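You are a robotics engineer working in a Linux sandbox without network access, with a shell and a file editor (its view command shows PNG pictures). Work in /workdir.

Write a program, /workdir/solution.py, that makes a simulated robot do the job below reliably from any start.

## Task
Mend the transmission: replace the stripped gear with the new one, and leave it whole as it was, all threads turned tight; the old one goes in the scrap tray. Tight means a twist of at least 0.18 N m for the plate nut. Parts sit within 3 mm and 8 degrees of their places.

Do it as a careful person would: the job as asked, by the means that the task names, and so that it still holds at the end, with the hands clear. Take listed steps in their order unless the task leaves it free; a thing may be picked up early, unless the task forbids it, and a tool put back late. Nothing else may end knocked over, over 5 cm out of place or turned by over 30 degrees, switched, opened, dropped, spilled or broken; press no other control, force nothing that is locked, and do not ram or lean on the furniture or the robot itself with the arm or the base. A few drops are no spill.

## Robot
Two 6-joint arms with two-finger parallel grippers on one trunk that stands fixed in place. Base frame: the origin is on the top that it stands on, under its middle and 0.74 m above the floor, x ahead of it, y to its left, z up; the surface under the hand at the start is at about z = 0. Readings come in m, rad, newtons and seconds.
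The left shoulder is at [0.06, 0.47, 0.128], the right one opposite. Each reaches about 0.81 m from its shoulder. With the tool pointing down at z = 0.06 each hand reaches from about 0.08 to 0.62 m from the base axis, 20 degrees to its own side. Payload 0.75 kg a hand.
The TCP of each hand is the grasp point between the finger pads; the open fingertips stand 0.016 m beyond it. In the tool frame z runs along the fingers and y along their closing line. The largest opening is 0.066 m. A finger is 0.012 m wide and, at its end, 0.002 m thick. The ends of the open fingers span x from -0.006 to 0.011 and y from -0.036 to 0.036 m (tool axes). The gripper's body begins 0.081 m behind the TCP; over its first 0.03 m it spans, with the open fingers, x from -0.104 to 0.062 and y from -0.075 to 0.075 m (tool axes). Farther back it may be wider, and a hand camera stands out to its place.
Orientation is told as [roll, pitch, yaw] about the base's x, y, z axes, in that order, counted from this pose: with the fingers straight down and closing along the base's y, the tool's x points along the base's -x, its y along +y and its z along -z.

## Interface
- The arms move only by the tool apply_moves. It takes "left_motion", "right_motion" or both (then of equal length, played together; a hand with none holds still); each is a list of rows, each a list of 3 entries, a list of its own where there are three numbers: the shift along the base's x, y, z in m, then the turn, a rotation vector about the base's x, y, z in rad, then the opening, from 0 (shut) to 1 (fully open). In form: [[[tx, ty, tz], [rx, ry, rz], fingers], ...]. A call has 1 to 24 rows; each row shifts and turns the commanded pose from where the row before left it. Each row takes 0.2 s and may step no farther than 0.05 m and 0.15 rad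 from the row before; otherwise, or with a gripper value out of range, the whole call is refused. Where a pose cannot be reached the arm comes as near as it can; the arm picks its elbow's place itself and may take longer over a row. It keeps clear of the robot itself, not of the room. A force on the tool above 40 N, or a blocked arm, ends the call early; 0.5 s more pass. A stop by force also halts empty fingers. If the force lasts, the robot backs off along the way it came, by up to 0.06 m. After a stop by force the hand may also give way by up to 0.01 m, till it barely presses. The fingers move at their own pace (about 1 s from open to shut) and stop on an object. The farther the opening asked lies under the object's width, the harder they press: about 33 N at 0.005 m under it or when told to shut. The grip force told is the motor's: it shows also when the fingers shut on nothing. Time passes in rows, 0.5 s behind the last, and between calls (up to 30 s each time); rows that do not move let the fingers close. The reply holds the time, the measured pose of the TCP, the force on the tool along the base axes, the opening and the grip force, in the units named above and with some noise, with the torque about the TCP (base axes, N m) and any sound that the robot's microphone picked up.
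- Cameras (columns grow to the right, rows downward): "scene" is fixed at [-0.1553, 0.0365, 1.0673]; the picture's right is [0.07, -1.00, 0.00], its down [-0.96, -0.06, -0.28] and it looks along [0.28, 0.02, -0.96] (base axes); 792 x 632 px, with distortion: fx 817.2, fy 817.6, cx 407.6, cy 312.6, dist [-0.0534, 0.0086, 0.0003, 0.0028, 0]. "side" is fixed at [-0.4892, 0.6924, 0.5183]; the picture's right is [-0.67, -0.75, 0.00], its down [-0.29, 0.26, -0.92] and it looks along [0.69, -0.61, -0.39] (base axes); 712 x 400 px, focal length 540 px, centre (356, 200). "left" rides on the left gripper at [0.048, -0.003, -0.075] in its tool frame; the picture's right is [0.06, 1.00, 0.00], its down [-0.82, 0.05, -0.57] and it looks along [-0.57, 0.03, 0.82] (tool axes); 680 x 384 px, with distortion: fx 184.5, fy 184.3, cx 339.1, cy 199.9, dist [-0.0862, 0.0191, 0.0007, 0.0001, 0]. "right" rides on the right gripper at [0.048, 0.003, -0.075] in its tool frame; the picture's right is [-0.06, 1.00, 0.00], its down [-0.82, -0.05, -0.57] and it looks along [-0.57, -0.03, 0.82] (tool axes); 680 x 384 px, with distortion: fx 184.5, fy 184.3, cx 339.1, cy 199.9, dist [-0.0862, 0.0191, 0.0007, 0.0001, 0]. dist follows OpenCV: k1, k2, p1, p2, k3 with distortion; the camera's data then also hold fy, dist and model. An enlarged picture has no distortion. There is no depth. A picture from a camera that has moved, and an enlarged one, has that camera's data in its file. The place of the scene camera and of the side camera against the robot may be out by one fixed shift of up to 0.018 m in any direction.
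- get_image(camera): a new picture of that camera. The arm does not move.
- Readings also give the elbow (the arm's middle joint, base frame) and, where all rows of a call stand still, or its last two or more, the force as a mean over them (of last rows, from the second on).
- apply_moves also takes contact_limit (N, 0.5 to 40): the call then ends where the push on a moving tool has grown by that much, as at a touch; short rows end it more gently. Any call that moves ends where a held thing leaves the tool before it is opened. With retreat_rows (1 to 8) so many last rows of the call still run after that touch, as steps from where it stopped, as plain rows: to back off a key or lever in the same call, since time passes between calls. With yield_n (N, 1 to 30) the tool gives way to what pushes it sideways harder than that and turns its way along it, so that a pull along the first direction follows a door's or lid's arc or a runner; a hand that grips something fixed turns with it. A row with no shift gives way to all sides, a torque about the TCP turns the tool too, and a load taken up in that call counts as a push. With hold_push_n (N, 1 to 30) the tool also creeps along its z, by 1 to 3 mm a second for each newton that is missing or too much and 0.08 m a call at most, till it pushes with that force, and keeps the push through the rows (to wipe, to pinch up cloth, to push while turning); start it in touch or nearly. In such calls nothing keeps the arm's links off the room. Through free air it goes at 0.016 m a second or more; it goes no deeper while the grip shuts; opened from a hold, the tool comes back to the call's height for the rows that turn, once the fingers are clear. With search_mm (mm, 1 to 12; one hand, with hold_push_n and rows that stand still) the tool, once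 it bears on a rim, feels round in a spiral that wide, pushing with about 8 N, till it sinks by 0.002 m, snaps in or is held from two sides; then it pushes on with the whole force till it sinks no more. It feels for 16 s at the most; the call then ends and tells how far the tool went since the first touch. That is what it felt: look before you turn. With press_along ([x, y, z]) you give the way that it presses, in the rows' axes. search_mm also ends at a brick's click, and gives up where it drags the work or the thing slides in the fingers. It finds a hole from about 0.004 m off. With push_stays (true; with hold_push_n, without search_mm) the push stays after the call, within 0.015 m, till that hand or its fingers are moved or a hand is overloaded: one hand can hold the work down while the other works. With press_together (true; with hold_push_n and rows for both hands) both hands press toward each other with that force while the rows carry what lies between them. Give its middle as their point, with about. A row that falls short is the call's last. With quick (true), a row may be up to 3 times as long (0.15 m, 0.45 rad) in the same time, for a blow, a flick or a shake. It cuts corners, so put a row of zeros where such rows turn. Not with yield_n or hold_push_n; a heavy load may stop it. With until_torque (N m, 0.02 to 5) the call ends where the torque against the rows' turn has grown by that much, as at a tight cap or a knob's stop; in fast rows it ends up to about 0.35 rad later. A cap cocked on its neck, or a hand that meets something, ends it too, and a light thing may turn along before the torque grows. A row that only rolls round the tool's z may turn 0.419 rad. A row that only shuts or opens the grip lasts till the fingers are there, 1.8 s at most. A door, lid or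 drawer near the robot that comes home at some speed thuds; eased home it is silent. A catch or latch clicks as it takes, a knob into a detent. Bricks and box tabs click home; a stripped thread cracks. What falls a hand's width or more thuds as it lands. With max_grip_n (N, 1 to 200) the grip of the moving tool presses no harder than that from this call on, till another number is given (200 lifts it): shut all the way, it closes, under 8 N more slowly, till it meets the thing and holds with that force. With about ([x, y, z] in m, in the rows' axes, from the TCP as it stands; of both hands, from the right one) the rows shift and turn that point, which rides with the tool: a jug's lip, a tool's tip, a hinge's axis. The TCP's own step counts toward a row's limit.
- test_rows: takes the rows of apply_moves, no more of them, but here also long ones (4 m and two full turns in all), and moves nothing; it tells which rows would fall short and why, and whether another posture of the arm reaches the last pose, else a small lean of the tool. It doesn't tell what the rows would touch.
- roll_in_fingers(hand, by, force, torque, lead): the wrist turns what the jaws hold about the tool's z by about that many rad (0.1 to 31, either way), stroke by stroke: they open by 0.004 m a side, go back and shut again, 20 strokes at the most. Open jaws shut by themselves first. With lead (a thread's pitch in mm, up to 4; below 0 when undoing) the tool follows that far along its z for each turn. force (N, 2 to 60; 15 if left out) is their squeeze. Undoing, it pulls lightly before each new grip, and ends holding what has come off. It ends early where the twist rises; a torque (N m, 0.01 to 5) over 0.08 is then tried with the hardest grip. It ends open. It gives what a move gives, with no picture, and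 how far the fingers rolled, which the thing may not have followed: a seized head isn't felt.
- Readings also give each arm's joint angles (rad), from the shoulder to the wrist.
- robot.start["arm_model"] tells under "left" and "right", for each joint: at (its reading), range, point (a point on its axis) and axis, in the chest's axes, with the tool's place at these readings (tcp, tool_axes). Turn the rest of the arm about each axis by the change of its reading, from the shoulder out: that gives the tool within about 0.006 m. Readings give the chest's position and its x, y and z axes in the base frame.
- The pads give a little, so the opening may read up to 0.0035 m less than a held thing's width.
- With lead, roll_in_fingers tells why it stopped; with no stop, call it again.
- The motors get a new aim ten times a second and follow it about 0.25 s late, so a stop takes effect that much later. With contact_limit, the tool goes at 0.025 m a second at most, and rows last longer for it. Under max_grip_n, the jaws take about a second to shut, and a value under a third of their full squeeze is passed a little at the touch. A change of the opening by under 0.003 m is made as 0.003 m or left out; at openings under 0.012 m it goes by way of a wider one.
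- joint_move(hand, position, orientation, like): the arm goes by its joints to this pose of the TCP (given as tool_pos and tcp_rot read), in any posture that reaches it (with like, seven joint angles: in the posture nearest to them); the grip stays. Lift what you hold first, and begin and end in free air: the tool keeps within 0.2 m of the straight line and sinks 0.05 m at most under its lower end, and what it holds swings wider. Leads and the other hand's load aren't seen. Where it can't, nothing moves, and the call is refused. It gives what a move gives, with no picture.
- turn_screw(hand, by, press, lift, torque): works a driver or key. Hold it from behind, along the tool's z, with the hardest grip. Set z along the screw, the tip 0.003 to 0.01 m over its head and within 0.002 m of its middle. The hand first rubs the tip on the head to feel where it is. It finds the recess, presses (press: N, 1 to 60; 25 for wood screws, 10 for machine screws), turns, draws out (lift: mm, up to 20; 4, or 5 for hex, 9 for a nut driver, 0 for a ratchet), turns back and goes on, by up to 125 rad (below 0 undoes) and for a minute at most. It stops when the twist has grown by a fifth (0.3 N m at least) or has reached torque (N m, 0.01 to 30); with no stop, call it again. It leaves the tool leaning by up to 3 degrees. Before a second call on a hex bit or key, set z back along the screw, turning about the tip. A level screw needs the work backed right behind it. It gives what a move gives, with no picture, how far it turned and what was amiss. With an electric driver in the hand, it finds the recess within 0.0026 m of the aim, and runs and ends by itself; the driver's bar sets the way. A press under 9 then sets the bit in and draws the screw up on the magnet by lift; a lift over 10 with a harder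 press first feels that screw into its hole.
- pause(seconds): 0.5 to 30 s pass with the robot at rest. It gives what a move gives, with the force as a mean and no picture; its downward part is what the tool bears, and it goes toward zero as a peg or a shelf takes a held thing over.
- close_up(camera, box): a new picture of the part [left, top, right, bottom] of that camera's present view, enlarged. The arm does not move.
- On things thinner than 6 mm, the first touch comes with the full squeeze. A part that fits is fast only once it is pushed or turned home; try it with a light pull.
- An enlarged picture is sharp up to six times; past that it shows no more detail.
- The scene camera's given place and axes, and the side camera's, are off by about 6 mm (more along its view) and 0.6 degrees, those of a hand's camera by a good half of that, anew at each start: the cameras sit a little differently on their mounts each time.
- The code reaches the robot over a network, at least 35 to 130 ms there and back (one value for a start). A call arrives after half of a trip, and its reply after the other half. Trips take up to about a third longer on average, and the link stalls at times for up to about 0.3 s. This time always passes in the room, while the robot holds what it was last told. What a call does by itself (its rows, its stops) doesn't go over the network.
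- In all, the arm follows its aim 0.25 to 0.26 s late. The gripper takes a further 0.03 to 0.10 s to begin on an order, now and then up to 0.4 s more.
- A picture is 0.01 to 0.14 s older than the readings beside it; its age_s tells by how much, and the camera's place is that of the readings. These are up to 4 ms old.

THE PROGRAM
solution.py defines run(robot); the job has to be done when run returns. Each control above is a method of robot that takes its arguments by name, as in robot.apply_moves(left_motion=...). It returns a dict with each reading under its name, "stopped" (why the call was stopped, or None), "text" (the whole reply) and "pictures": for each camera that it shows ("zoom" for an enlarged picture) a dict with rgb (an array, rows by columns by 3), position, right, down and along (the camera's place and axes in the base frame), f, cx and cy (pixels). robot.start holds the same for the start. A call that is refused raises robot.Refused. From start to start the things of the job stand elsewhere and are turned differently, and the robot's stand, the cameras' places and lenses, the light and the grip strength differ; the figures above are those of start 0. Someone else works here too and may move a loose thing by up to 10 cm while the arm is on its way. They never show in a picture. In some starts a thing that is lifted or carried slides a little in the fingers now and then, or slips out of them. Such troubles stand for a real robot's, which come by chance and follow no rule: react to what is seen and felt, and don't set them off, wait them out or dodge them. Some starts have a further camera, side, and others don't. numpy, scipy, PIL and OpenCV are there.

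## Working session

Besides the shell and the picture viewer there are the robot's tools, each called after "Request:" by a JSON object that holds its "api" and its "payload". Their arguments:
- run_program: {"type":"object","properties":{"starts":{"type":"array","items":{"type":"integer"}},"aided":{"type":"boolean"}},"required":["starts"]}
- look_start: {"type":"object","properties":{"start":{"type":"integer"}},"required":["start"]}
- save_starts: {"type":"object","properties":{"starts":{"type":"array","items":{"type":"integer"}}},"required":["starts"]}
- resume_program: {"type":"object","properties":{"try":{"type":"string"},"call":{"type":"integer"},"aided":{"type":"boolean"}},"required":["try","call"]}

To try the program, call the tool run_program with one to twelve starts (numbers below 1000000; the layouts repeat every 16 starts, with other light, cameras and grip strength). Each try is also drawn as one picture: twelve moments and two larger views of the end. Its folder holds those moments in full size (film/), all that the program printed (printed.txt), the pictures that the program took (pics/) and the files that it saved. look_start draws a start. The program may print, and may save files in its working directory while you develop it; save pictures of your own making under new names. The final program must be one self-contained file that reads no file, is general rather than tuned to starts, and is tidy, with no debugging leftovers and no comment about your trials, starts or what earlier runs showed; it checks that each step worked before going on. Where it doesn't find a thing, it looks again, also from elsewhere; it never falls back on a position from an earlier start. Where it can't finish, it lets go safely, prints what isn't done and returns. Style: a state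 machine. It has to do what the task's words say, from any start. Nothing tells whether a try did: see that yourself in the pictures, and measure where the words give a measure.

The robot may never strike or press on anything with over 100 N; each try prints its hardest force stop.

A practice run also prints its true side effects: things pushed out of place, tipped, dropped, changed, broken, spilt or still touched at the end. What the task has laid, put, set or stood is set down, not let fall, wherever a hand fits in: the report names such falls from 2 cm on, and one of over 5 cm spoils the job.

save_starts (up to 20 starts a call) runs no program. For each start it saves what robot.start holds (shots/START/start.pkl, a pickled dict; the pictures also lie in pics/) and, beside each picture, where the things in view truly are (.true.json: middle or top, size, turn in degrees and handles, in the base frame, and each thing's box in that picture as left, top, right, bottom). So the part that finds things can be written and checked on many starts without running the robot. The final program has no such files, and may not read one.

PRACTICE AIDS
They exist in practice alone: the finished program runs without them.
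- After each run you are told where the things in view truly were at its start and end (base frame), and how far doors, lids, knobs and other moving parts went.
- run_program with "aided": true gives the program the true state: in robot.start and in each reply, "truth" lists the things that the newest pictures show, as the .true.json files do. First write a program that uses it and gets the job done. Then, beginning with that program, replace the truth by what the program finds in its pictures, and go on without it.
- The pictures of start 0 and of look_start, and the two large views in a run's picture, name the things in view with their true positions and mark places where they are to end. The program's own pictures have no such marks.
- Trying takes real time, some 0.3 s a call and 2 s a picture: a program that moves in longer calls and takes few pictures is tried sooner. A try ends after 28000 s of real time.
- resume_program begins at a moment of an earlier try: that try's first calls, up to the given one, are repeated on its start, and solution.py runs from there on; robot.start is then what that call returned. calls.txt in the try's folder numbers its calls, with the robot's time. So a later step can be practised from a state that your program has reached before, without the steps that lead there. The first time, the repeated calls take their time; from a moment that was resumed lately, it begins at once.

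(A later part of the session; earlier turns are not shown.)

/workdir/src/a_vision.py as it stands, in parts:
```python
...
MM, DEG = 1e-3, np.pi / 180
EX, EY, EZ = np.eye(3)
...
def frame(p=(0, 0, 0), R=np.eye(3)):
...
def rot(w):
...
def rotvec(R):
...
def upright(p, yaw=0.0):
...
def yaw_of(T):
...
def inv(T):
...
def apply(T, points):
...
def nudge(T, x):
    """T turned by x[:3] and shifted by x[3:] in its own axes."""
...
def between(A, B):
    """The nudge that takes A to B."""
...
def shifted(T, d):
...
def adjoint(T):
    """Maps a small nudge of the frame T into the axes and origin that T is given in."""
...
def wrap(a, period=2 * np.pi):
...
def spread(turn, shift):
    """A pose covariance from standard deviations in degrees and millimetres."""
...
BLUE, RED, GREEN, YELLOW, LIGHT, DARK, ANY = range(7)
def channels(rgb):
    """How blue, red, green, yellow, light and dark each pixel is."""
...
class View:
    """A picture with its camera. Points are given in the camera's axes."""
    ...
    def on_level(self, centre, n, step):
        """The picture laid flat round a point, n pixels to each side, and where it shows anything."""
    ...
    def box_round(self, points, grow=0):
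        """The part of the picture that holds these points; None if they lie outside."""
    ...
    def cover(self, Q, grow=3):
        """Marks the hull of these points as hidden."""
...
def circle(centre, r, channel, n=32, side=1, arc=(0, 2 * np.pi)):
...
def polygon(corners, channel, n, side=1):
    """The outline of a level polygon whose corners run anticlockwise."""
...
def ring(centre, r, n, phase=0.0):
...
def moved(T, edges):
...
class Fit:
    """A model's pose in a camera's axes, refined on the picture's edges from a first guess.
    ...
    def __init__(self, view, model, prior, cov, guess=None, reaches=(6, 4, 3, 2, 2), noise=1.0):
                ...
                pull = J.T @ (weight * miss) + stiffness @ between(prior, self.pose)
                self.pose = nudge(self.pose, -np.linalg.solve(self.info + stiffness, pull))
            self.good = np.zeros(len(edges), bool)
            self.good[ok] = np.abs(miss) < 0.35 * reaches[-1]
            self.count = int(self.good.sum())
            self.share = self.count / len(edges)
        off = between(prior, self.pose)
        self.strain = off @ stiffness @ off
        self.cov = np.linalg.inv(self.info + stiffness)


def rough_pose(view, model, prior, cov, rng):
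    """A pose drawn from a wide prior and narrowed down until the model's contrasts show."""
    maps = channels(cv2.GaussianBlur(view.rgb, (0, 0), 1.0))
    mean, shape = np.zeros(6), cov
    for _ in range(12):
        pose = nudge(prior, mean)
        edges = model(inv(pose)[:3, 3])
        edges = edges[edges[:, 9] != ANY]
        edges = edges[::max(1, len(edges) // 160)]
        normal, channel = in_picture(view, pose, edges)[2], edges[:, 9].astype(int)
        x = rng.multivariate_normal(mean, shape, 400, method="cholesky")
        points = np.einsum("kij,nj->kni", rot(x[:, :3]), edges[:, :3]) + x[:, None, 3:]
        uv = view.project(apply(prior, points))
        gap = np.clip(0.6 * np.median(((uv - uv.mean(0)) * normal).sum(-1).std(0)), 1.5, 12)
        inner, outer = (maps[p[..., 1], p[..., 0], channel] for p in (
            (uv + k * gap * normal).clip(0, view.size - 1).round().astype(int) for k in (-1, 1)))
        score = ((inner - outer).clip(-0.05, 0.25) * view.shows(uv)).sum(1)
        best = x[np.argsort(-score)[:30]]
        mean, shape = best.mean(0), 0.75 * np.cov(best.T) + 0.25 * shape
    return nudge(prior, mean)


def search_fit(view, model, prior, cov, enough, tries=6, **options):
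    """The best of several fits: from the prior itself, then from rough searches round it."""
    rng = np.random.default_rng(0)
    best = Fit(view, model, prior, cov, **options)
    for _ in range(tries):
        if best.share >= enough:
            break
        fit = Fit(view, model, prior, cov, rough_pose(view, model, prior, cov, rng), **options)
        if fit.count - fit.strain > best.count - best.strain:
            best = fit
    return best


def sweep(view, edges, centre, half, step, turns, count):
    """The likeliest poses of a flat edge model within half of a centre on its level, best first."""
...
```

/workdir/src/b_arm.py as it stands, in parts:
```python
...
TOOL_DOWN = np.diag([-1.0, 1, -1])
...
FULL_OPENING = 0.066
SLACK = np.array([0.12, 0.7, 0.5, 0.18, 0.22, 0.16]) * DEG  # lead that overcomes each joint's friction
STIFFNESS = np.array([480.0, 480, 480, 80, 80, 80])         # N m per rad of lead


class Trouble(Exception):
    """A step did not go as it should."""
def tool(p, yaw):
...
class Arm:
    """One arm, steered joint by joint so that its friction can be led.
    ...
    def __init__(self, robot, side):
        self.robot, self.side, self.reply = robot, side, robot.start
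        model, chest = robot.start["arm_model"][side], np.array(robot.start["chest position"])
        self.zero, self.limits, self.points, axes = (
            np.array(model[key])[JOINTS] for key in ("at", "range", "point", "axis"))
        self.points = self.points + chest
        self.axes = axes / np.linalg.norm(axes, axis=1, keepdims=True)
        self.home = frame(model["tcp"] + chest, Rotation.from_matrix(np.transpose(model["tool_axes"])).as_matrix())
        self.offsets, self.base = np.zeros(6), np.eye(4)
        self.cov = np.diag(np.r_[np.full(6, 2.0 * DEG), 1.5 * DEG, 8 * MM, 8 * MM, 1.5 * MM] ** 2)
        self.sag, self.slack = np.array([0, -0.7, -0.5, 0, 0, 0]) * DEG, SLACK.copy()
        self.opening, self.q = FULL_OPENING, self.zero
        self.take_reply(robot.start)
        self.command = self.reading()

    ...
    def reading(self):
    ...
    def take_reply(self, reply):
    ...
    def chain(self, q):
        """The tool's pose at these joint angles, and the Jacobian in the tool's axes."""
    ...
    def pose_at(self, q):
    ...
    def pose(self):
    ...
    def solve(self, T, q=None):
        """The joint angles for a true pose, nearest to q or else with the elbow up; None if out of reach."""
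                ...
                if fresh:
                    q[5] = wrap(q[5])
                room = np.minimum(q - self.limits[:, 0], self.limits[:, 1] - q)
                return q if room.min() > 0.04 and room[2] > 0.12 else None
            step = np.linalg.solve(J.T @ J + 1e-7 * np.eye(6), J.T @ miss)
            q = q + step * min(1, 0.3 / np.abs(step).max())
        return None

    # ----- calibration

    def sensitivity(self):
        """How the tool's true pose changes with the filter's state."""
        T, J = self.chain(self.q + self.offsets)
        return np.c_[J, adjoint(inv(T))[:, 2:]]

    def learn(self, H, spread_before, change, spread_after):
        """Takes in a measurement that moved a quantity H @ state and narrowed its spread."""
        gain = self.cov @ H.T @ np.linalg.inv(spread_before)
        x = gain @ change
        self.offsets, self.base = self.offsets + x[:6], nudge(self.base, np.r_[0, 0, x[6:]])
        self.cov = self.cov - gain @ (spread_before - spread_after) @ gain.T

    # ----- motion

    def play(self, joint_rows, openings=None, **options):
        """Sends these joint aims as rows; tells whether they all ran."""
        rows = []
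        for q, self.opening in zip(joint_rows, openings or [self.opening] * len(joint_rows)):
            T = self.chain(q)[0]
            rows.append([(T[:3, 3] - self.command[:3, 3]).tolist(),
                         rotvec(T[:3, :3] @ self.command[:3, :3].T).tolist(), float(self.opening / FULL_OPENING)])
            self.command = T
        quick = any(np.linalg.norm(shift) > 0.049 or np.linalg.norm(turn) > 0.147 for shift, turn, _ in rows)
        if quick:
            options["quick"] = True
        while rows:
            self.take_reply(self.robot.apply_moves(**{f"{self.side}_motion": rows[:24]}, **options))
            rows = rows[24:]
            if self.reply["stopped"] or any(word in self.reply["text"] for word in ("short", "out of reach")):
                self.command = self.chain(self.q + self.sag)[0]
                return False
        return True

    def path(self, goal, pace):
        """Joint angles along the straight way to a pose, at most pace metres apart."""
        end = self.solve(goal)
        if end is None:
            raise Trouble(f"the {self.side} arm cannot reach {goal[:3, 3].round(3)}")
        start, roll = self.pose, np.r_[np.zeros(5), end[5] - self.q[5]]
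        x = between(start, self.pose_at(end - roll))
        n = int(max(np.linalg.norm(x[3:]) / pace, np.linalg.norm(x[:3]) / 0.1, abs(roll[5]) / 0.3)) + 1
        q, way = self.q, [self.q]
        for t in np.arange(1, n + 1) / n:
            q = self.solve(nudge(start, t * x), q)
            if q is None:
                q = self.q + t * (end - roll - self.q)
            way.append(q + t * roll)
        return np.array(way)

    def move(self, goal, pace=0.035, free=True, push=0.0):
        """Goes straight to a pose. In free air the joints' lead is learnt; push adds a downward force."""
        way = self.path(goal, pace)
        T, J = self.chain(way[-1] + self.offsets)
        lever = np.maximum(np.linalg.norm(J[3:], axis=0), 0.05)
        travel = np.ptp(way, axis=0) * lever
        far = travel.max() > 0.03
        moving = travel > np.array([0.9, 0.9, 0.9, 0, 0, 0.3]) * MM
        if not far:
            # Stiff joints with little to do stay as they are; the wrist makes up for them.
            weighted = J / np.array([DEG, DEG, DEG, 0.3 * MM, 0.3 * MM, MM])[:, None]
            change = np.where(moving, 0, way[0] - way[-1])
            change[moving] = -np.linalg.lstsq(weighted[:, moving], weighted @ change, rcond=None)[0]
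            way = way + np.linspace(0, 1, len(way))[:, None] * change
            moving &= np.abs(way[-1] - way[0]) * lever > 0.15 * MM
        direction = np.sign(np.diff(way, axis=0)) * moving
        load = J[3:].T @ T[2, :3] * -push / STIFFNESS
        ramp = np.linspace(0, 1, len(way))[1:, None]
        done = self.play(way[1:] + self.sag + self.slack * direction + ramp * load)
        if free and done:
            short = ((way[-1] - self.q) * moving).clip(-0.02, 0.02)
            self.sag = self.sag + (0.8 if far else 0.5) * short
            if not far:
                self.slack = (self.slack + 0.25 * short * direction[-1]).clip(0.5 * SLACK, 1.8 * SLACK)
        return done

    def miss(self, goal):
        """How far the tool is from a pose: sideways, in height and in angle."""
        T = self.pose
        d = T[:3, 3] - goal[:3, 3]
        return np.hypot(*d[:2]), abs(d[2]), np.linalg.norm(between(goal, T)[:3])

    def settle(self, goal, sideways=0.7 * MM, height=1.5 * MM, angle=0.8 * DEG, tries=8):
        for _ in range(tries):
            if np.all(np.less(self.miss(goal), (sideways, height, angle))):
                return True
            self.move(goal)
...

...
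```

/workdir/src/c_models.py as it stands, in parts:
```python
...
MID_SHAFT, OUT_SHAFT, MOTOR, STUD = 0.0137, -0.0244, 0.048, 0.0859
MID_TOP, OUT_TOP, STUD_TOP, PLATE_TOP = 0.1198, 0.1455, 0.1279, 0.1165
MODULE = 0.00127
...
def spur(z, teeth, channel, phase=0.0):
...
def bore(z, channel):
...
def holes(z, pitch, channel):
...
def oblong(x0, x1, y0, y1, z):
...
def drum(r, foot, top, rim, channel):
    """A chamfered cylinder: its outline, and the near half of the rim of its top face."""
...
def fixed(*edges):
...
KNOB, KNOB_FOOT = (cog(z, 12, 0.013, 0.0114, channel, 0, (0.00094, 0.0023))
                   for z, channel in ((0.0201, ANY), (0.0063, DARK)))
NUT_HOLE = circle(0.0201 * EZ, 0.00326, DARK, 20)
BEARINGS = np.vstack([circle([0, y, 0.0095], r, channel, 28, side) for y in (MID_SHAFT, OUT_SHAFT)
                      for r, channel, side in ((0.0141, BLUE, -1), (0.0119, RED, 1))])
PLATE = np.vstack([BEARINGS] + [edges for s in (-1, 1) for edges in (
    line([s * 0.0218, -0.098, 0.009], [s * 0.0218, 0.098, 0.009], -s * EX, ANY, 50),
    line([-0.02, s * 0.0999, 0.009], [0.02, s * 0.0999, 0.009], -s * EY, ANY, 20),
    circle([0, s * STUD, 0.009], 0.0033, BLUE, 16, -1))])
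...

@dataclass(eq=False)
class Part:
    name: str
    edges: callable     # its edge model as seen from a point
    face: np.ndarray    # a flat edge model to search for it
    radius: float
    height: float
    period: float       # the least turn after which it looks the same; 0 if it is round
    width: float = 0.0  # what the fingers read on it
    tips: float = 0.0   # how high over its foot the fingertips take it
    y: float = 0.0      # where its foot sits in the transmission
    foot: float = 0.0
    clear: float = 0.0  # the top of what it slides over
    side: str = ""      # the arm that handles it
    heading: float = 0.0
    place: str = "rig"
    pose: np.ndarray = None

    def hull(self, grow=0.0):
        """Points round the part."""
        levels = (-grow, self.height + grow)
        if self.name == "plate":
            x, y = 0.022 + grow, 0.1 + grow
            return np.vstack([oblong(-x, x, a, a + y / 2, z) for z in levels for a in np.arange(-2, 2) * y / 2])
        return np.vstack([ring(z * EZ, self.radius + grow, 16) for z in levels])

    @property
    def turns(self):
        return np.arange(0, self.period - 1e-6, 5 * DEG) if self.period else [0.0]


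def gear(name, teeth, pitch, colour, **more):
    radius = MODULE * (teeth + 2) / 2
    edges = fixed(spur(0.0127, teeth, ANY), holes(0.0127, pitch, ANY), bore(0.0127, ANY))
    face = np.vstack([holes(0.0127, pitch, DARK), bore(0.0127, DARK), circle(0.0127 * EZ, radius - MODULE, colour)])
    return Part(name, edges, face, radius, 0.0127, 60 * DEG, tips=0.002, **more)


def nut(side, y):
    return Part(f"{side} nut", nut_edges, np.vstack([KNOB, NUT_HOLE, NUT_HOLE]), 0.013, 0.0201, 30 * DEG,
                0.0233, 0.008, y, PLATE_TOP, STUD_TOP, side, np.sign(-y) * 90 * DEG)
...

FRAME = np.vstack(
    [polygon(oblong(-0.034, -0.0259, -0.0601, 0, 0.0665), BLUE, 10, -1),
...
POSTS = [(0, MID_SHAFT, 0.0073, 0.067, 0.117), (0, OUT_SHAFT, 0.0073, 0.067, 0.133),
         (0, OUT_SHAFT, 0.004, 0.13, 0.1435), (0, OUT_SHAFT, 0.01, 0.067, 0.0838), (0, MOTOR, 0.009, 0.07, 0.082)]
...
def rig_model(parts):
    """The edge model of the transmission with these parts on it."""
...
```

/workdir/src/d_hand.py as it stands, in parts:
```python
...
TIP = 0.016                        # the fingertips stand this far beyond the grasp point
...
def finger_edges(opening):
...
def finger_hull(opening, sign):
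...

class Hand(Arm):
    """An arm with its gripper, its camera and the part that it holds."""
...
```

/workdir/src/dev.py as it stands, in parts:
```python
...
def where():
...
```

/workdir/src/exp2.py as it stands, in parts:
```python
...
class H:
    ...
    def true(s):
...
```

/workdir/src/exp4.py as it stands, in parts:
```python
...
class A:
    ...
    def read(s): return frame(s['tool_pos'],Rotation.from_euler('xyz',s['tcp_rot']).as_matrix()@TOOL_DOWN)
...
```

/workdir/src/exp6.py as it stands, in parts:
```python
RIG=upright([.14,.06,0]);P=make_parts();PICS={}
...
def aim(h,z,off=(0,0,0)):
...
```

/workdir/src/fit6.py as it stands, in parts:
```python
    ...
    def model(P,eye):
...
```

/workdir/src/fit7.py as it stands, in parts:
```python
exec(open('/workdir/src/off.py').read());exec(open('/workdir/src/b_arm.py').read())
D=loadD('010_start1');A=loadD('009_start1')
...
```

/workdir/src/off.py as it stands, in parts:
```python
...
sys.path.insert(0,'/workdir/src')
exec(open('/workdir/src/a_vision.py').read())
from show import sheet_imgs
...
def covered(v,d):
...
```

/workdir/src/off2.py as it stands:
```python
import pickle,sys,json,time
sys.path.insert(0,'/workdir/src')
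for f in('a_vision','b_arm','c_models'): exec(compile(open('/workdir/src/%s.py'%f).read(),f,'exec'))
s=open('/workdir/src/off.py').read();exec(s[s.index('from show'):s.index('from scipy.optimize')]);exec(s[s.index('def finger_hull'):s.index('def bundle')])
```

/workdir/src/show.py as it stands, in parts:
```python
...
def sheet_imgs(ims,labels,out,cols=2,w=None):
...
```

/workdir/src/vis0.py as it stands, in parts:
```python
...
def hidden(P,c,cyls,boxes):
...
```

```bash
cd /workdir; python3 - <<'E'
import re
# ---------------- arm
s=open('src/b_arm.py').read()
s=s.replace('''np.diag(np.r_[np.full(6, 2.0 * DEG), 1.5 * DEG, 8 * MM, 8 * MM, 1.5 * MM] ** 2)''','''np.diag(np.r_[np.array([1.2, 1, 1, 3, 3, 3, 2]) * DEG, 10 * MM, 10 * MM, 1.5 * MM] ** 2)''')
s=s.replace('''STIFFNESS = np.array([480.0, 480, 480, 80, 80, 80])         # N m per rad of lead
''','''STIFFNESS = np.array([480.0, 480, 480, 80, 80, 80])         # N m per rad of lead
TOUCH = 9.0                                                 # more force than friction alone shows
''')
s=s[:s.index('    # ----- motion')]+'''    # ----- motion

    def play(self, joint_rows, openings=None, **options):
        """Sends these joint aims as rows; tells whether they all ran."""
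        rows = []
        for q, self.opening in zip(joint_rows, openings or [self.opening] * len(joint_rows)):
            T = self.chain(q)[0]
            rows.append([(T[:3, 3] - self.command[:3, 3]).tolist(),
                         rotvec(T[:3, :3] @ self.command[:3, :3].T).tolist(), float(self.opening / FULL_OPENING)])
            self.command = T
        if any(np.linalg.norm(shift) > 0.049 or np.linalg.norm(turn) > 0.147 for shift, turn, _ in rows):
            options["quick"] = True
        while rows:
            self.take_reply(self.robot.apply_moves(**{f"{self.side}_motion": rows[:24]}, **options))
            rows = rows[24:]
            if self.reply["stopped"] or "out of reach" in self.reply["text"]:
                self.command = self.reading()
                return False
        return True

    def resync(self):
        """Makes sure of the commanded pose after a call that ended early. For free air only."""
        T = self.chain(self.q + self.sag)[0]
        angles = Rotation.from_matrix(T[:3, :3] @ TOOL_DOWN).as_euler("xyz")
        self.take_reply(self.robot.joint_move(hand=self.side, position=T[:3, 3].tolist(),
                                              orientation=angles.tolist(), like=list(self["joint angles"])))
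        self.command = T

    def path(self, goal, pace):
        """Joint angles along the straight way to a pose, at most pace metres apart."""
        end = self.solve(goal)
        if end is None:
            raise Trouble(f"the {self.side} arm cannot reach {goal[:3, 3].round(3)}")
        start, roll = self.pose, np.r_[np.zeros(5), end[5] - self.q[5]]
        x = between(start, self.pose_at(end - roll))
        n = int(max(np.linalg.norm(x[3:]) / pace, np.linalg.norm(x[:3]) / 0.1, abs(roll[5]) / 0.3)) + 1
        q, way = self.q, [self.q]
        for t in np.arange(1, n + 1) / n:
            q = self.solve(nudge(start, t * x), q)
            if q is None:
                q = self.q + t * (end - roll - self.q)
            way.append(q + t * roll)
        return np.array(way)

    def lead(self, push):
        """The joints' lead with which the tool presses down by so many newtons."""
        T, J = self.chain(self.q + self.offsets)
        return J[3:].T @ T[2, :3] * -push / STIFFNESS

    @property
    def pushed(self):
        """The upward force on the tool."""
        return self["contact_force"][2]

    def move(self, goal, pace=0.035, free=True, push=0.0):
        """Goes straight to a pose. In free air the joints' lead is learnt; push adds a downward force."""
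        way = self.path(goal, pace)
        J = self.chain(way[-1] + self.offsets)[1]
        lever = np.maximum(np.linalg.norm(J[3:], axis=0), 0.05)
        travel = np.ptp(way, axis=0) * lever
        far = travel.max() > 0.03
        moving = travel > np.array([0.9, 0.9, 0.9, 0, 0, 0.3]) * MM
        if not far:
            # Stiff joints with little to do stay as they are; the wrist makes up for them.
            weighted = J / np.array([DEG, DEG, DEG, 0.3 * MM, 0.3 * MM, MM])[:, None]
            change = np.where(moving, 0, way[0] - way[-1])
            change[moving] = -np.linalg.lstsq(weighted[:, moving], weighted @ change, rcond=None)[0]
            way = way + np.linspace(0, 1, len(way))[:, None] * change
            moving &= np.abs(way[-1] - way[0]) * lever > 0.15 * MM
        direction = np.sign(np.diff(way, axis=0)) * moving
        ramp = np.linspace(0, 1, len(way))[1:, None]
        if not self.play(way[1:] + self.sag + self.slack * direction + ramp * self.lead(push)):
            raise Trouble(f"the {self.side} arm was stopped: {self.reply['stopped'] or 'out of reach'}")
        if free and abs(self.pushed) < TOUCH:
            short = ((way[-1] - self.q) * moving).clip(-0.02, 0.02)
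            self.sag = self.sag + (0.8 if far else 0.5) * short
            if not far:
                self.slack = (self.slack + 0.25 * short * direction[-1]).clip(0.5 * SLACK, 1.8 * SLACK)

    def miss(self, goal):
        """How far the tool is from a pose: sideways, in height and in angle."""
        T = self.pose
        d = T[:3, 3] - goal[:3, 3]
        return np.hypot(*d[:2]), abs(d[2]), np.linalg.norm(between(goal, T)[:3])

    def settle(self, goal, sideways=0.7 * MM, height=1.5 * MM, angle=0.8 * DEG, tries=6):
        """Corrects the pose until it is this near the goal or the tool touches something."""
        for _ in range(tries):
            if np.all(np.less(self.miss(goal), (sideways, height, angle))) or self.pushed > TOUCH:
                break
            self.move(goal)

    def twist(self, angle, push=0.0, step=0.4, **options):
        """Turns the tool about its own axis, anticlockwise from above; tells whether it got all the way."""
        rest = self.q + self.sag + self.lead(push)
        turns = np.linspace(0, angle, int(abs(angle) / step) + 2)[1:] * np.sign(self.axes[5, 2])
        return self.play([rest + turn * np.eye(6)[5] for turn in turns], **options)

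    def set_fingers(self, opening, **options):
        """Lets the joints rest, then opens or shuts the fingers."""
        rest = self.q + self.sag
        self.play([rest] * 4, [self.opening] * 2 + [np.clip(opening, 0, FULL_OPENING)] * 2, **options)
'''
open('src/b_arm.py','w').write(s)

# ---------------- models
s=open('src/c_models.py').read()
a,b=s.index('@dataclass'),s.index('FRAME = np.vstack')
s=s[:a]+'''@dataclass(eq=False)
class Thing:
    name: str
    edges: callable       # its edge model as seen from a point
    face: np.ndarray      # a flat edge model to search for it
    radius: float         # its outline is a rectangle of these half sides, grown by this radius
    height: float
    period: float         # the least turn after which it looks the same; 0 if it is round
    half: tuple = (0, 0)
    pose: np.ndarray = None

    def hull(self, grow=0.0):
        """Points round the thing."""
        rim = ring(0 * EZ, self.radius + grow, 16, 0.1)
        rim[:, :2] += np.sign(rim[:, :2]) * self.half
        if any(self.half):
            rim = np.vstack([rim * [1, k, 1] for k in (1, 0.75, 0.5, 0.25)])
        return np.vstack([rim - grow * EZ, rim + (self.height + grow) * EZ])

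    def prism(self, pose):
        return [*pose[:2, 3], yaw_of(pose), *self.half, self.radius, pose[2, 3] + self.height]

    @property
    def turns(self):
        return np.arange(0, self.period - 1e-6, 6 * DEG) if self.period else [0.0]


@dataclass(eq=False)
class Part(Thing):
    width: float = 0.0    # what the fingers read on it
    tips: float = 0.002   # how high over its foot the fingertips take it
    y: float = 0.0        # where its foot sits in the transmission
    foot: float = 0.0
    clear: float = 0.0    # the top of what it slides over
    entry: float = 0.0    # where the fit gets close
    keyed: bool = False   # it goes on only at certain turns
    side: str = ""        # the arm that handles it, and that hand's heading at the transmission
    heading: float = 0.0
    swing: tuple = ()     # for a nut, the headings between which the hand can turn it
    place: str = "rig"    # rig, hand, table, tray or lost
    home: bool = True     # on the rig, it is seated and fastened
    spot: tuple = None    # its pose and the hand's heading where it is put aside


def gear(name, teeth, pitch, colour, **more):
    radius = MODULE * (teeth + 2) / 2
    edges = fixed(spur(0.0127, teeth, ANY), holes(0.0127, pitch, ANY), bore(0.0127, ANY))
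    face = np.vstack([holes(0.0127, pitch, DARK), bore(0.0127, DARK), circle(0.0127 * EZ, radius - MODULE, colour)])
    return Part(name, edges, face, radius, 0.0127, 60 * DEG, keyed=True, **more)


def nut(y, swing, side, heading):
    return Part(f"{side} nut", nut_edges, np.vstack([KNOB, NUT_HOLE, NUT_HOLE]), 0.013, 0.0201, 30 * DEG,
                width=0.0233, tips=0.008, y=y, foot=PLATE_TOP, clear=STUD_TOP, entry=STUD_TOP,
                side=side, heading=heading, swing=tuple(np.radians(swing)))


def make_parts():
    left, right = dict(side="left", heading=-90 * DEG), dict(side="right", heading=90 * DEG)
    middle, out = dict(y=MID_SHAFT, clear=MID_TOP, entry=MID_TOP), dict(y=OUT_SHAFT, clear=OUT_TOP, entry=OUT_HEX)
    return {part.name: part for part in (
        nut(STUD, (-200, 60), **left), nut(-STUD, (-75, 135), **right),
        Part("keeper", drum(0.011, 0.0005, 0.0145, (0.0102, 0.0152), GREEN), circle(0.015 * EZ, 0.011, GREEN),
             0.011, 0.0152, 0, width=0.0211, tips=0.003, foot=0.1358, **dict(out, entry=OUT_TOP), **right),
        Part("pulley", pulley_edges, np.vstack([circle(0.0176 * EZ, 0.0212, RED), bore(0.0176, DARK)]),
             0.0213, 0.0176, 60 * DEG, width=0.0406, foot=0.117, keyed=True, **out, **right),
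        Part("plate", fixed(PLATE), BEARINGS, 0.002, 0.009, 360 * DEG, (0.02, 0.098),
             width=0.0435, foot=0.1075, keyed=True, **dict(out, y=0), **right),
        Part("spacer", spacer_edges, np.vstack([circle(0.01 * EZ, 0.0105, YELLOW), circle(0.01 * EZ, 0.008, DARK)]),
             0.0105, 0.0102, 0, width=0.0198, foot=0.0965, **out, **right),
        gear("output gear", 36, 0.0142, ANY, width=0.0435, foot=0.0838, **out, **right),
        Part("pinion", fixed(spur(0.0235, 24, LIGHT, 7.5 * DEG), bore(0.0235, ANY)),
             np.vstack([circle(0.0235 * EZ, 0.0152, YELLOW), bore(0.0235, DARK)]),
             0.0165, 0.0235, 60 * DEG, width=0.0285, tips=0.009, foot=0.0828, keyed=True, **middle, **left),
        gear("old gear", 42, 0.0165, RED, width=0.0518, foot=0.0701, **middle, side="right", heading=-60 * DEG),
        gear("new gear", 42, 0.0165, LIGHT, width=0.0518, foot=0.0701, **middle, **left, place="lost"))}


def make_tray():
    rim = polygon(oblong(-0.0553, 0.0553, -0.0651, 0.0651, 0.024), RED, 22)
    return Thing("scrap tray", fixed(rim), rim, 0.005, 0.025, 180 * DEG, (0.05, 0.06))


'''+s[b:]
s=s.replace('MID_TOP, OUT_TOP, STUD_TOP, PLATE_TOP = 0.1198, 0.1455, 0.1279, 0.1165','MID_TOP, OUT_HEX, OUT_TOP, STUD_TOP, PLATE_TOP = 0.1198, 0.1355, 0.1455, 0.1279, 0.1165')
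s+='''

def make_rig(parts):
    """The whole transmission, which is found by the blue plate with its red bearing."""
    face = np.vstack([polygon(oblong(-0.022, 0.022, -0.1, 0.1, PLATE_TOP), BLUE, 14),
                      moved(upright([0, 0, 0.1075]), BEARINGS[:len(BEARINGS) // 2])])
    return Thing("transmission", rig_model(parts), face, 0.002, 0.067, 360 * DEG, (0.035, 0.103))
'''
open('src/c_models.py','w').write(s)

# ---------------- vision: local sweep
s=open('src/a_vision.py').read()
s+='''

def polish(view, model, pose, half, turn):
    """The pose within half and turn of this one, on its level, at which a model's top face matches best."""
    edges = model(apply(inv(pose), view.pose[:3, 3]))
    if len(edges) < 8:
        return pose
    top = edges[edges[:, 2] > edges[:, 2].max() - 0.002]
    step = min(1.5 * DEG, 0.0008 / np.hypot(*top[:, :2].T).max())
    turns = yaw_of(pose) + step * np.arange(-int(turn / step), int(turn / step) + 1)
    return sweep(view, top, pose[:3, 3], half, 0.0004, turns, 1)[0]
'''
s=s.replace('''        self.cov = np.linalg.inv(self.info + stiffness)
''','''        self.cov = np.linalg.inv(self.info + stiffness)
        self.merit = self.count - 0.5 * len(self.edges) - self.strain
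''')
s=s.replace('if fit.count - fit.strain > best.count - best.strain:','if fit.merit > best.merit:')
s=s.replace('''        edges = edges[edges[:, 9] != ANY]
''','''        edges = edges[edges[:, 9] != ANY]
        if len(edges) < 8:
            break
''')
open('src/a_vision.py','w').write(s)

# ---------------- hand
s=open('src/d_hand.py').read()
s=s[:s.index('class Hand')]+'''def gripper_points(opening):
    """Points on the fingers, the camera and the underside of the gripper's body."""
    fingers = [hull[[0, 1, 2, 2]] + t * (hull[[4, 4, 3, 5]] - hull[[1, 1, 2, 2]])
               for hull in (finger_hull(opening, -1), finger_hull(opening, 1)) for t in np.linspace(0, 1, 9)]
    body = [[x, y, -0.079] for x in np.linspace(-0.104, 0.062, 13) for y in np.linspace(-0.075, 0.075, 11)]
    return np.vstack(fingers + [body, oblong(0.035, 0.065, -0.02, 0.02, -0.06)])


class Hand(Arm):
    """An arm with its gripper, its camera and the part that it holds."""

    def __init__(self, robot, side):
        super().__init__(robot, side)
        self.lens = View(robot.start["pictures"][side])
        self.mount = inv(self.reading()) @ self.lens.told
        self.part = self.grasp = None

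    @property
    def camera(self):
        return self.pose @ self.mount

    @property
    def load(self):
        """The pose of the held part."""
        return self.pose @ self.grasp

    def grips(self, part):
        return abs(self["width"] - part.width) < 0.0035 and self["finger_force"] > 3

    def picture(self, points, grow=10):
        """An enlarged picture of these points, in which the fingers count as hidden."""
        self.lens.pose = self.camera
        box = self.lens.box_round(points, grow)
        if box is None or box[1] > 0.6 * self.lens.size[1]:
            raise Trouble(f"the {self.side} camera does not face what it should look at")
        box[3] = min(box[3], int(0.66 * self.lens.size[1]))
        view = View(self.robot.close_up(camera=self.side, box=box)["pictures"]["zoom"])
        view.pose = self.camera
        for sign in (-1, 1):
            view.cover(apply(inv(self.mount), finger_hull(self["width"], sign)), 5)
        return view

    def mask_load(self, view):
        if self.part:
            view.cover(apply(inv(self.mount) @ self.grasp, self.part.hull(0.0015)))
        return view

    def calibrate_camera(self):
        """Finds the camera's place on the gripper from the outline of the fingers."""
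        edges = finger_edges(self["width"])
        view = self.picture(apply(self.pose, edges[:, :3]), 14)
        view.covered[:] = 0
        lever = adjoint(self.mount)
        fit = search_fit(view, fixed(edges), inv(self.mount), lever @ spread(0.25, 3.5) @ lever.T, 0.8)
        if fit.share > 0.6:
            self.mount = inv(fit.pose)
        return fit.share > 0.6

    def expect(self, pose, doubt=0.0):
        """A thing's pose in the camera, its covariance, and how it depends on the arm's filter."""
        H = -adjoint(inv(pose) @ self.pose) @ self.sensitivity()
        lever = adjoint(inv(pose) @ self.camera)
        return inv(self.camera) @ pose, H @ self.cov @ H.T + lever @ spread(0.08, 0.15) @ lever.T + doubt, H

    def sight_fixed(self, view, model, pose, doubt=0.0, tries=8):
        """Corrects the arm's pose by a model that stands at this pose; gives the model's pose, or None."""
        prior, cov, H = self.expect(pose, doubt)
        fit = search_fit(view, model, prior, cov, 0.72, tries)
        if fit.share < 0.55 or fit.count < 30:
            return None
        self.learn(H, cov, between(prior, fit.pose), fit.cov)
        view.pose = self.camera
        return self.camera @ fit.pose

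    def sight_lying(self, thing, pose, half):
        """The pose of a thing that stands upright within half of this pose, or None."""
        reach = thing.hull(half).clip([-1, -1, 0], [1, 1, thing.height])
        view = self.mask_load(self.picture(apply(pose, reach)))
        for guess in sweep(view, thing.face, pose[:3, 3], half, 0.0007, thing.turns, 3):
            guess = polish(view, thing.edges, guess, 0.003, 8 * DEG * bool(thing.period))
            found = self.sight_fixed(view, thing.edges, guess, spread([0.3, 0.3, 3], [2, 2, 0.4]), 0)
            if found is not None:
                return upright([*found[:2, 3], pose[2, 3]], yaw_of(found))
        return None

    def sight_held(self, view=None):
        """Measures how the held part sits in the fingers; it may have slid."""
        part, load = self.part, self.load
        view = view or self.picture(apply(load, part.hull(0.008)))
        prior = inv(self.mount) @ self.grasp
        axes = adjoint(frame(R=self.grasp[:3, :3].T))
        fits = []
        for drop, doubt in ((0, 1), (0.003, 3), (0.006, 3), (-0.003, 3), (0.009, 3)):
            cov = axes @ spread([0.7, 0.7 * doubt, 10], [1.2 * doubt, 0.5, 1.2 * doubt]) @ axes.T
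            turn = min(part.period / 2, 30 * DEG if part.radius > 0.01 else 4 * DEG)
            guess = polish(view, part.edges, shifted(load, -drop * EZ), 0.005, turn)
            fits += [Fit(view, part.edges, prior, cov, inv(self.camera) @ guess)]
            if doubt > 1:
                fits += [Fit(view, part.edges, prior, cov, inv(self.camera) @ guess, reaches=(12, 9, 6, 4, 3, 2, 2))]
            fit = max(fits, key=lambda fit: fit.merit)
            if fit.share > 0.8:
                break
        if fit.share > 0.55 and fit.count > 20:
            self.grasp = self.mount @ fit.pose
            return True
        return False
'''
open('src/d_hand.py','w').write(s)
E
cat > /tmp/t.py <<'E'
exec(open('/workdir/src/off2.py').read())
class Rb: start=pickle.load(open('/workdir/shots/1/start.pkl','rb'))
R=Arm(Rb,'right')
for y in(.0356,.06,.0737):
  for z in(.145,.16,.175,.19):
    out=[]
    for lean in(0,2,4,6,8):
        T=tool([.14,y,z],0);T[:3,:3]=rot(lean*DEG*EX)@T[:3,:3];q=R.solve(T);out.append(None if q is None else round(q[2]/DEG))
    print(y,z,out)
E
python3 /tmp/t.py
```

```text
0.0356 0.145 [58, 61, 64, 67, 69]
0.0356 0.16 [55, 58, 61, 64, 67]
0.0356 0.175 [52, 55, 58, 61, 64]
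0.0356 0.19 [48, 52, 55, 58, 61]
0.06 0.145 [46, 50, 53, 57, 60]
0.06 0.16 [42, 46, 50, 54, 57]
0.06 0.175 [37, 42, 46, 50, 54]
0.06 0.19 [31, 37, 42, 46, 50]
0.0737 0.145 [37, 42, 46, 50, 54]
0.0737 0.16 [31, 37, 42, 47, 51]
0.0737 0.175 [23, 32, 38, 43, 47]
0.0737 0.19 [None, 23, 32, 38, 43]
```

```bash
cd /workdir; sed -i 's/0.002, 0.009, 360 \* DEG, (0.02, 0.098)/0.002, 0.009, 180 * DEG, (0.02, 0.098)/' src/c_models.py
python3 - <<'E'
s=open('/workdir/src/c_models.py').read()
s=s.replace('''    @property
    def turns(self):
        return np.arange(0, self.period - 1e-6, 6 * DEG) if self.period else [0.0]
''','''    def turns(self, yaw):
        """All the turns at which to look for it, as near to this one as may be."""
        return yaw + np.arange(-self.period / 2, self.period / 2 + 1e-6, 6 * DEG)
''')
open('/workdir/src/c_models.py','w').write(s)
s=open('/workdir/src/d_hand.py').read()
s=s.replace('0.0007, thing.turns, 3)','0.0007, thing.turns(yaw_of(pose)), 3)')
s=s.replace('def sight_fixed(self, view, model, pose, doubt=0.0, tries=8):','def sight_fixed(self, view, model, pose, doubt=0.0, tries=8, **options):').replace('0.72, tries)','0.72, tries, **options)')
s=s.replace('''    def grips(self, part):''','''    def aim(self, pose, facing, keyed=False):
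        """The tool's pose that has the held part at this pose, turned so that the hand faces about this way."""
        yaw = yaw_of(self.load) + facing - heading(self.pose)
        if keyed:
            yaw += wrap(yaw_of(pose) - yaw, self.part.period)
        return upright(pose[:3, 3], yaw) @ inv(self.grasp)

    def grips(self, part):''')
s=s.replace('''        self.part = self.grasp = None
''','''        self.part = self.grasp = None
        self.outward = 1 if side == "left" else -1
        self.facing = -self.outward * 90 * DEG
''')
open('/workdir/src/d_hand.py','w').write(s)
E
cat > src/e_bench.py <<'E'


# --------------------------------------------------------------------------- the bench
# Obstacles are upright prisms: x, y, yaw, the two half sides of a rectangle, a radius round it, top.

CELL, CELLS = 0.005, 90
TRUNK = [0, 0, 0, 0, 0, 0.055, 1]


def gaps(points, prisms):
    """The least distance from each set of points to these prisms."""
    x, y, yaw, a, b, radius, top = np.transpose(prisms)
    d = (points[..., :1] - x + 1j * (points[..., 1:2] - y)) * np.exp(-1j * yaw)
    u, v = np.abs(d.real) - a, np.abs(d.imag) - b
    side = np.hypot(u.clip(0), v.clip(0)) + np.maximum(u, v).clip(None, 0) - radius
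    return np.maximum(side, points[..., 2:] - top).min((-1, -2))


def grip_pose(part, pose, facing, above=0.0):
    return tool(pose[:3, 3] + (part.tips + TIP + above) * EZ, facing)


def wide_enough(part):
    return min(part.width + 0.016, FULL_OPENING)


class Bench:
    """What is known of the workplace, and where there is room in it."""

    def __init__(self, hands):
        self.parts, self.tray = make_parts(), make_tray()
        self.rig = make_rig(self.fitted)
        self.bare = np.zeros((2 * CELLS + 1,) * 2, bool)
        self.robot = [TRUNK] + [[*hand.points[0, :2], 0, 0, 0, radius, top]
                                for hand in hands for radius, top in ((0.11, 0.04), (0.075, 1))]

    @property
    def fitted(self):
        return [part for part in self.parts.values() if part.place == "rig"]

    def seat(self, part, foot=None):
        """The part's pose in the transmission, or at this height over its seat."""
        return self.rig.pose @ upright([0, part.y, foot or part.foot], 0 if part.name == "plate" else 90 * DEG)

    def heading(self, part):
        return yaw_of(self.rig.pose) + part.heading

    def note_bare(self, view):
        """Marks where this picture shows nothing but the bench top."""
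        rgb, shown = view.on_level(np.zeros(3), CELLS, CELL)
        if shown.any():
            odd = channels(rgb)[..., :DARK] - np.median(channels(rgb[shown])[:, :DARK], 0)
            self.bare |= shown & (np.abs(odd).max(-1) < 0.18)

    def obstacles(self, but):
        rig = self.rig.pose
        prisms = self.robot + [self.rig.prism(rig), [*rig[:2, 3], yaw_of(rig), 0.03, 0.128, 0, 0.01]]
        prisms += [[*apply(rig, [x, y, 0])[:2], 0, 0, 0, radius + 0.003, top] for x, y, radius, _, top in POSTS]
        prisms += [part.prism(self.seat(part)) for part in self.fitted]
        prisms += [part.prism(part.pose) for part in self.parts.values() if part.place == "table" and part is not but]
        return prisms + [self.tray.prism(self.tray.pose)] * (self.tray.pose is not None and but.name != "old gear")

    def risk(self, points, prisms):
        """Grows as these points come near obstacles, leave the bare top or go beyond the transmission."""
        u, v = np.moveaxis((points[..., :2] / CELL).round().astype(int).clip(-CELLS, CELLS) + CELLS, -1, 0)
        beyond = (points[..., 0].max(-1) - self.rig.pose[0, 3] - 0.08).clip(0)
        return (60 * (0.025 - gaps(points, prisms)).clip(0)) ** 2 + 0.3 * (~self.bare[v, u]).mean(-1) + 8 * beyond

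    def grip_heading(self, hand, part):
        """The heading at which the hand has most room to take a lying part."""
        if part.name == "plate":
            return yaw_of(part.pose) + part.heading
        shape, prisms = gripper_points(wide_enough(part)), self.obstacles(part)
        choices = []
        for turn in np.arange(-120, 121, 10) * DEG:
            grip = grip_pose(part, part.pose, hand.facing + turn)
            if hand.reaches(grip):
                choices.append((self.risk(apply(grip, shape), prisms) + 0.1 * abs(turn), hand.facing + turn))
        if not choices:
            raise Trouble(f"the {part.name} is out of the {hand.side} arm's reach")
        return min(choices)[1]

    def find_spot(self, hand, part):
        """Reserves a place on this hand's side where the part can be laid and taken up again."""
        waiting = [other for other in self.parts.values() if other.spot and other is not part]
        prisms = self.obstacles(part) + [other.prism(other.spot[0]) for other in waiting]
        others = [apply(grip_pose(other, *other.spot), gripper_points(wide_enough(other))[:72]) for other in waiting]
        x, y = np.meshgrid(np.arange(-0.045 + max(part.radius, 0.02), 0.17, 0.01), np.arange(0.12, 0.35, 0.01))
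        places = np.c_[x.ravel(), hand.outward * y.ravel(), 0 * x.ravel()]
        choices = []
        for turn in (0,) if part.name == "plate" else (0, 45 * DEG, -45 * DEG, -hand.outward * 90 * DEG):
            facing, here = hand.facing + turn, np.eye(4)
            shape = np.vstack([apply(grip_pose(part, here, facing), gripper_points(wide_enough(part))), part.hull()])
            cost = self.risk(places[:, None] + shape, prisms) + 0.3 * abs(turn)
            cost += self.risk(places[:, None] + part.hull(), prisms)
            for fingers in others:
                cost += (60 * (0.02 - gaps(fingers - places[:, None], [part.prism(here)])).clip(0)) ** 2
            cost += np.linalg.norm(places - [0.06, hand.outward * 0.22, 0], axis=1) - 2 * part.half[1] * places[:, 0]
            choices += [(c, facing, *place) for c, place in zip(cost, places)]
        for _, facing, *place in sorted(choices):
            if hand.reaches(grip_pose(part, upright(place), facing)):
                part.spot = upright(place), facing
                return
        raise Trouble(f"there is no room for the {part.name}")
E
python3 - <<'E'
s=open('/workdir/src/b_arm.py').read()
s=s.replace('''    # ----- calibration
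''','''    def reaches(self, T):
        """Whether the arm gets to this pose with its elbow bent and its wrist not wound up."""
        q = self.solve(T)
        return q is not None and q[2] > 40 * DEG and abs(q[5]) < 160 * DEG

    # ----- calibration
''')
open('/workdir/src/b_arm.py','w').write(s)
E
cat > /tmp/plan.py <<'E'
exec(open('/workdir/src/off2.py').read())
for f in('d_hand','e_bench'): exec(compile(open('/workdir/src/%s.py'%f).read(),f,'exec'))
ims=[]
for k in(0,1,6,12,15,4):
    class Rb: start=pickle.load(open('/workdir/shots/%d/start.pkl'%k,'rb'))
    H={s:Hand(Rb,s) for s in('left','right')};B=Bench(H.values());B.rig.pose=RIG;B.bare[:]=True
    T={t['name']:t for t in json.load(open('/workdir/shots/%d/pics/000_scene.true.json'%k))['things'] if 'centre' in t}
    g=B.parts['new gear'];g.place='table';g.pose=upright([*T['new gear']['centre'][:2],0]);B.tray.pose=upright([.231,-.002,0] if k==12 else [.225,-.22,0])
    t=time.time()
    for p in sorted(B.parts.values(),key=lambda p:-p.radius-p.half[1]):
        if 'gear' not in p.name or p.name=='output gear': B.find_spot(H[p.side],p)
    im=np.full((500,1000,3),255,np.uint8);px=lambda P:np.c_[500-P[:,1]*1100,380-P[:,0]*1100].astype(np.int32)
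    def shape(P,c): cv2.polylines(im,[cv2.convexHull(px(P))],True,c,1)
    for p in B.parts.values():
        if p.spot: p.place='table';p.pose=p.spot[0]
    B.parts['old gear'].place='tray'
    for x,y,yaw,a,b,r,top in B.obstacles(g): shape(apply(upright([x,y,0],yaw),Thing('',0,0,max(r,1e-4),0,0,(a,b)).hull()),(0,0,0))
    out=[]
    for p in B.parts.values():
        if p.place=='table':
            h=B.grip_heading(H[p.side],p);G=apply(grip_pose(p,p.pose,h),gripper_points(wide_enough(p)));shape(apply(p.pose,p.hull()),(255,0,0));shape(G[:12],(0,0,255));shape(G[36:48],(0,0,255))
            if p is g: shape(G[72:],(0,160,0))
            out.append((p.name,(p.pose[:2,3]*1e3).round().tolist(),round(p.spot[1]/DEG) if p.spot else None,round(h/DEG),round(gaps(G,B.obstacles(p))*1e3)))
    print(k,'%.1fs'%(time.time()-t),out);ims.append(im)
sheet_imgs(ims,list(range(6)),'/tmp/s.png',2,900)
E
python3 /tmp/plan.py
```

```text
0 3.8s [('left nut', [65.0, 290.0], -90, -90, 25), ('right nut', [135.0, -310.0], 90, 90, 19), ('keeper', [125.0, -180.0], 180, 170, 24), ('pulley', [-24.0, -290.0], 90, 90, 23), ('plate', [65.0, -220.0], 90, 90, 19), ('spacer', [5.0, -150.0], 180, 180, 19), ('output gear', [-21.0, -220.0], 90, 90, 23), ('pinion', [15.0, 190.0], -90, -90, 26), ('new gear', [-12.0, 256.0], None, -90, 22)]
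1 3.9s [('left nut', [25.0, 280.0], -90, -90, 29), ('right nut', [135.0, -310.0], 90, 90, 19), ('keeper', [125.0, -180.0], 180, 170, 24), ('pulley', [-24.0, -290.0], 90, 90, 23), ('plate', [65.0, -220.0], 90, 90, 19), ('spacer', [5.0, -150.0], 180, 180, 19), ('output gear', [-21.0, -220.0], 90, 90, 23), ('pinion', [15.0, 220.0], -90, -90, 37), ('new gear', [131.0, 242.0], None, -180, 10)]
6 3.7s [('left nut', [85.0, 290.0], -90, -90, 24), ('right nut', [135.0, -310.0], 90, 90, 19), ('keeper', [125.0, -180.0], 180, 170, 24), ('pulley', [-24.0, -290.0], 90, 90, 23), ('plate', [65.0, -220.0], 90, 90, 19), ('spacer', [5.0, -150.0], 180, 180, 19), ('output gear', [-21.0, -220.0], 90, 90, 23), ('pinion', [15.0, 260.0], -90, -100, 25), ('new gear', [53.0, 194.0], None, -180, 11)]
12 3.8s [('left nut', [15.0, 280.0], -90, -90, 25), ('right nut', [145.0, -220.0], 90, 90, 27), ('keeper', [145.0, -170.0], 90, 90, 24), ('pulley', [-24.0, -290.0], 90, 90, 23), ('plate', [65.0, -220.0], 90, 90, 19), ('spacer', [145.0, -270.0], 90, 90, 24), ('output gear', [-21.0, -220.0], 90, 90, 23), ('pinion', [15.0, 220.0], -90, -90, 29), ('new gear', [101.0, 264.0], None, -140, 26)]
15 3.7s [('left nut', [85.0, 290.0], -90, -90, 24), ('right nut', [135.0, -310.0], 90, 90, 19), ('keeper', [125.0, -180.0], 180, 170, 24), ('pulley', [-24.0, -290.0], 90, 90, 23), ('plate', [65.0, -220.0], 90, 90, 19), ('spacer', [5.0, -150.0], 180, 180, 19), ('output gear', [-21.0, -220.0], 90, 90, 23), ('pinion', [15.0, 260.0], -90, -100, 25), ('new gear', [27.0, 190.0], None, -110, 20)]
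4 3.9s [('left nut', [-5.0, 280.0], -90, -90, 24), ('right nut', [135.0, -310.0], 90, 90, 19), ('keeper', [125.0, -180.0], 180, 170, 24), ('pulley', [-24.0, -290.0], 90, 90, 23), ('plate', [65.0, -220.0], 90, 90, 19), ('spacer', [5.0, -150.0], 180, 180, 19), ('output gear', [-21.0, -220.0], 90, 90, 23), ('pinion', [15.0, 220.0], -90, -90, 36), ('new gear', [75.0, 309.0], None, -90, 21)]
```

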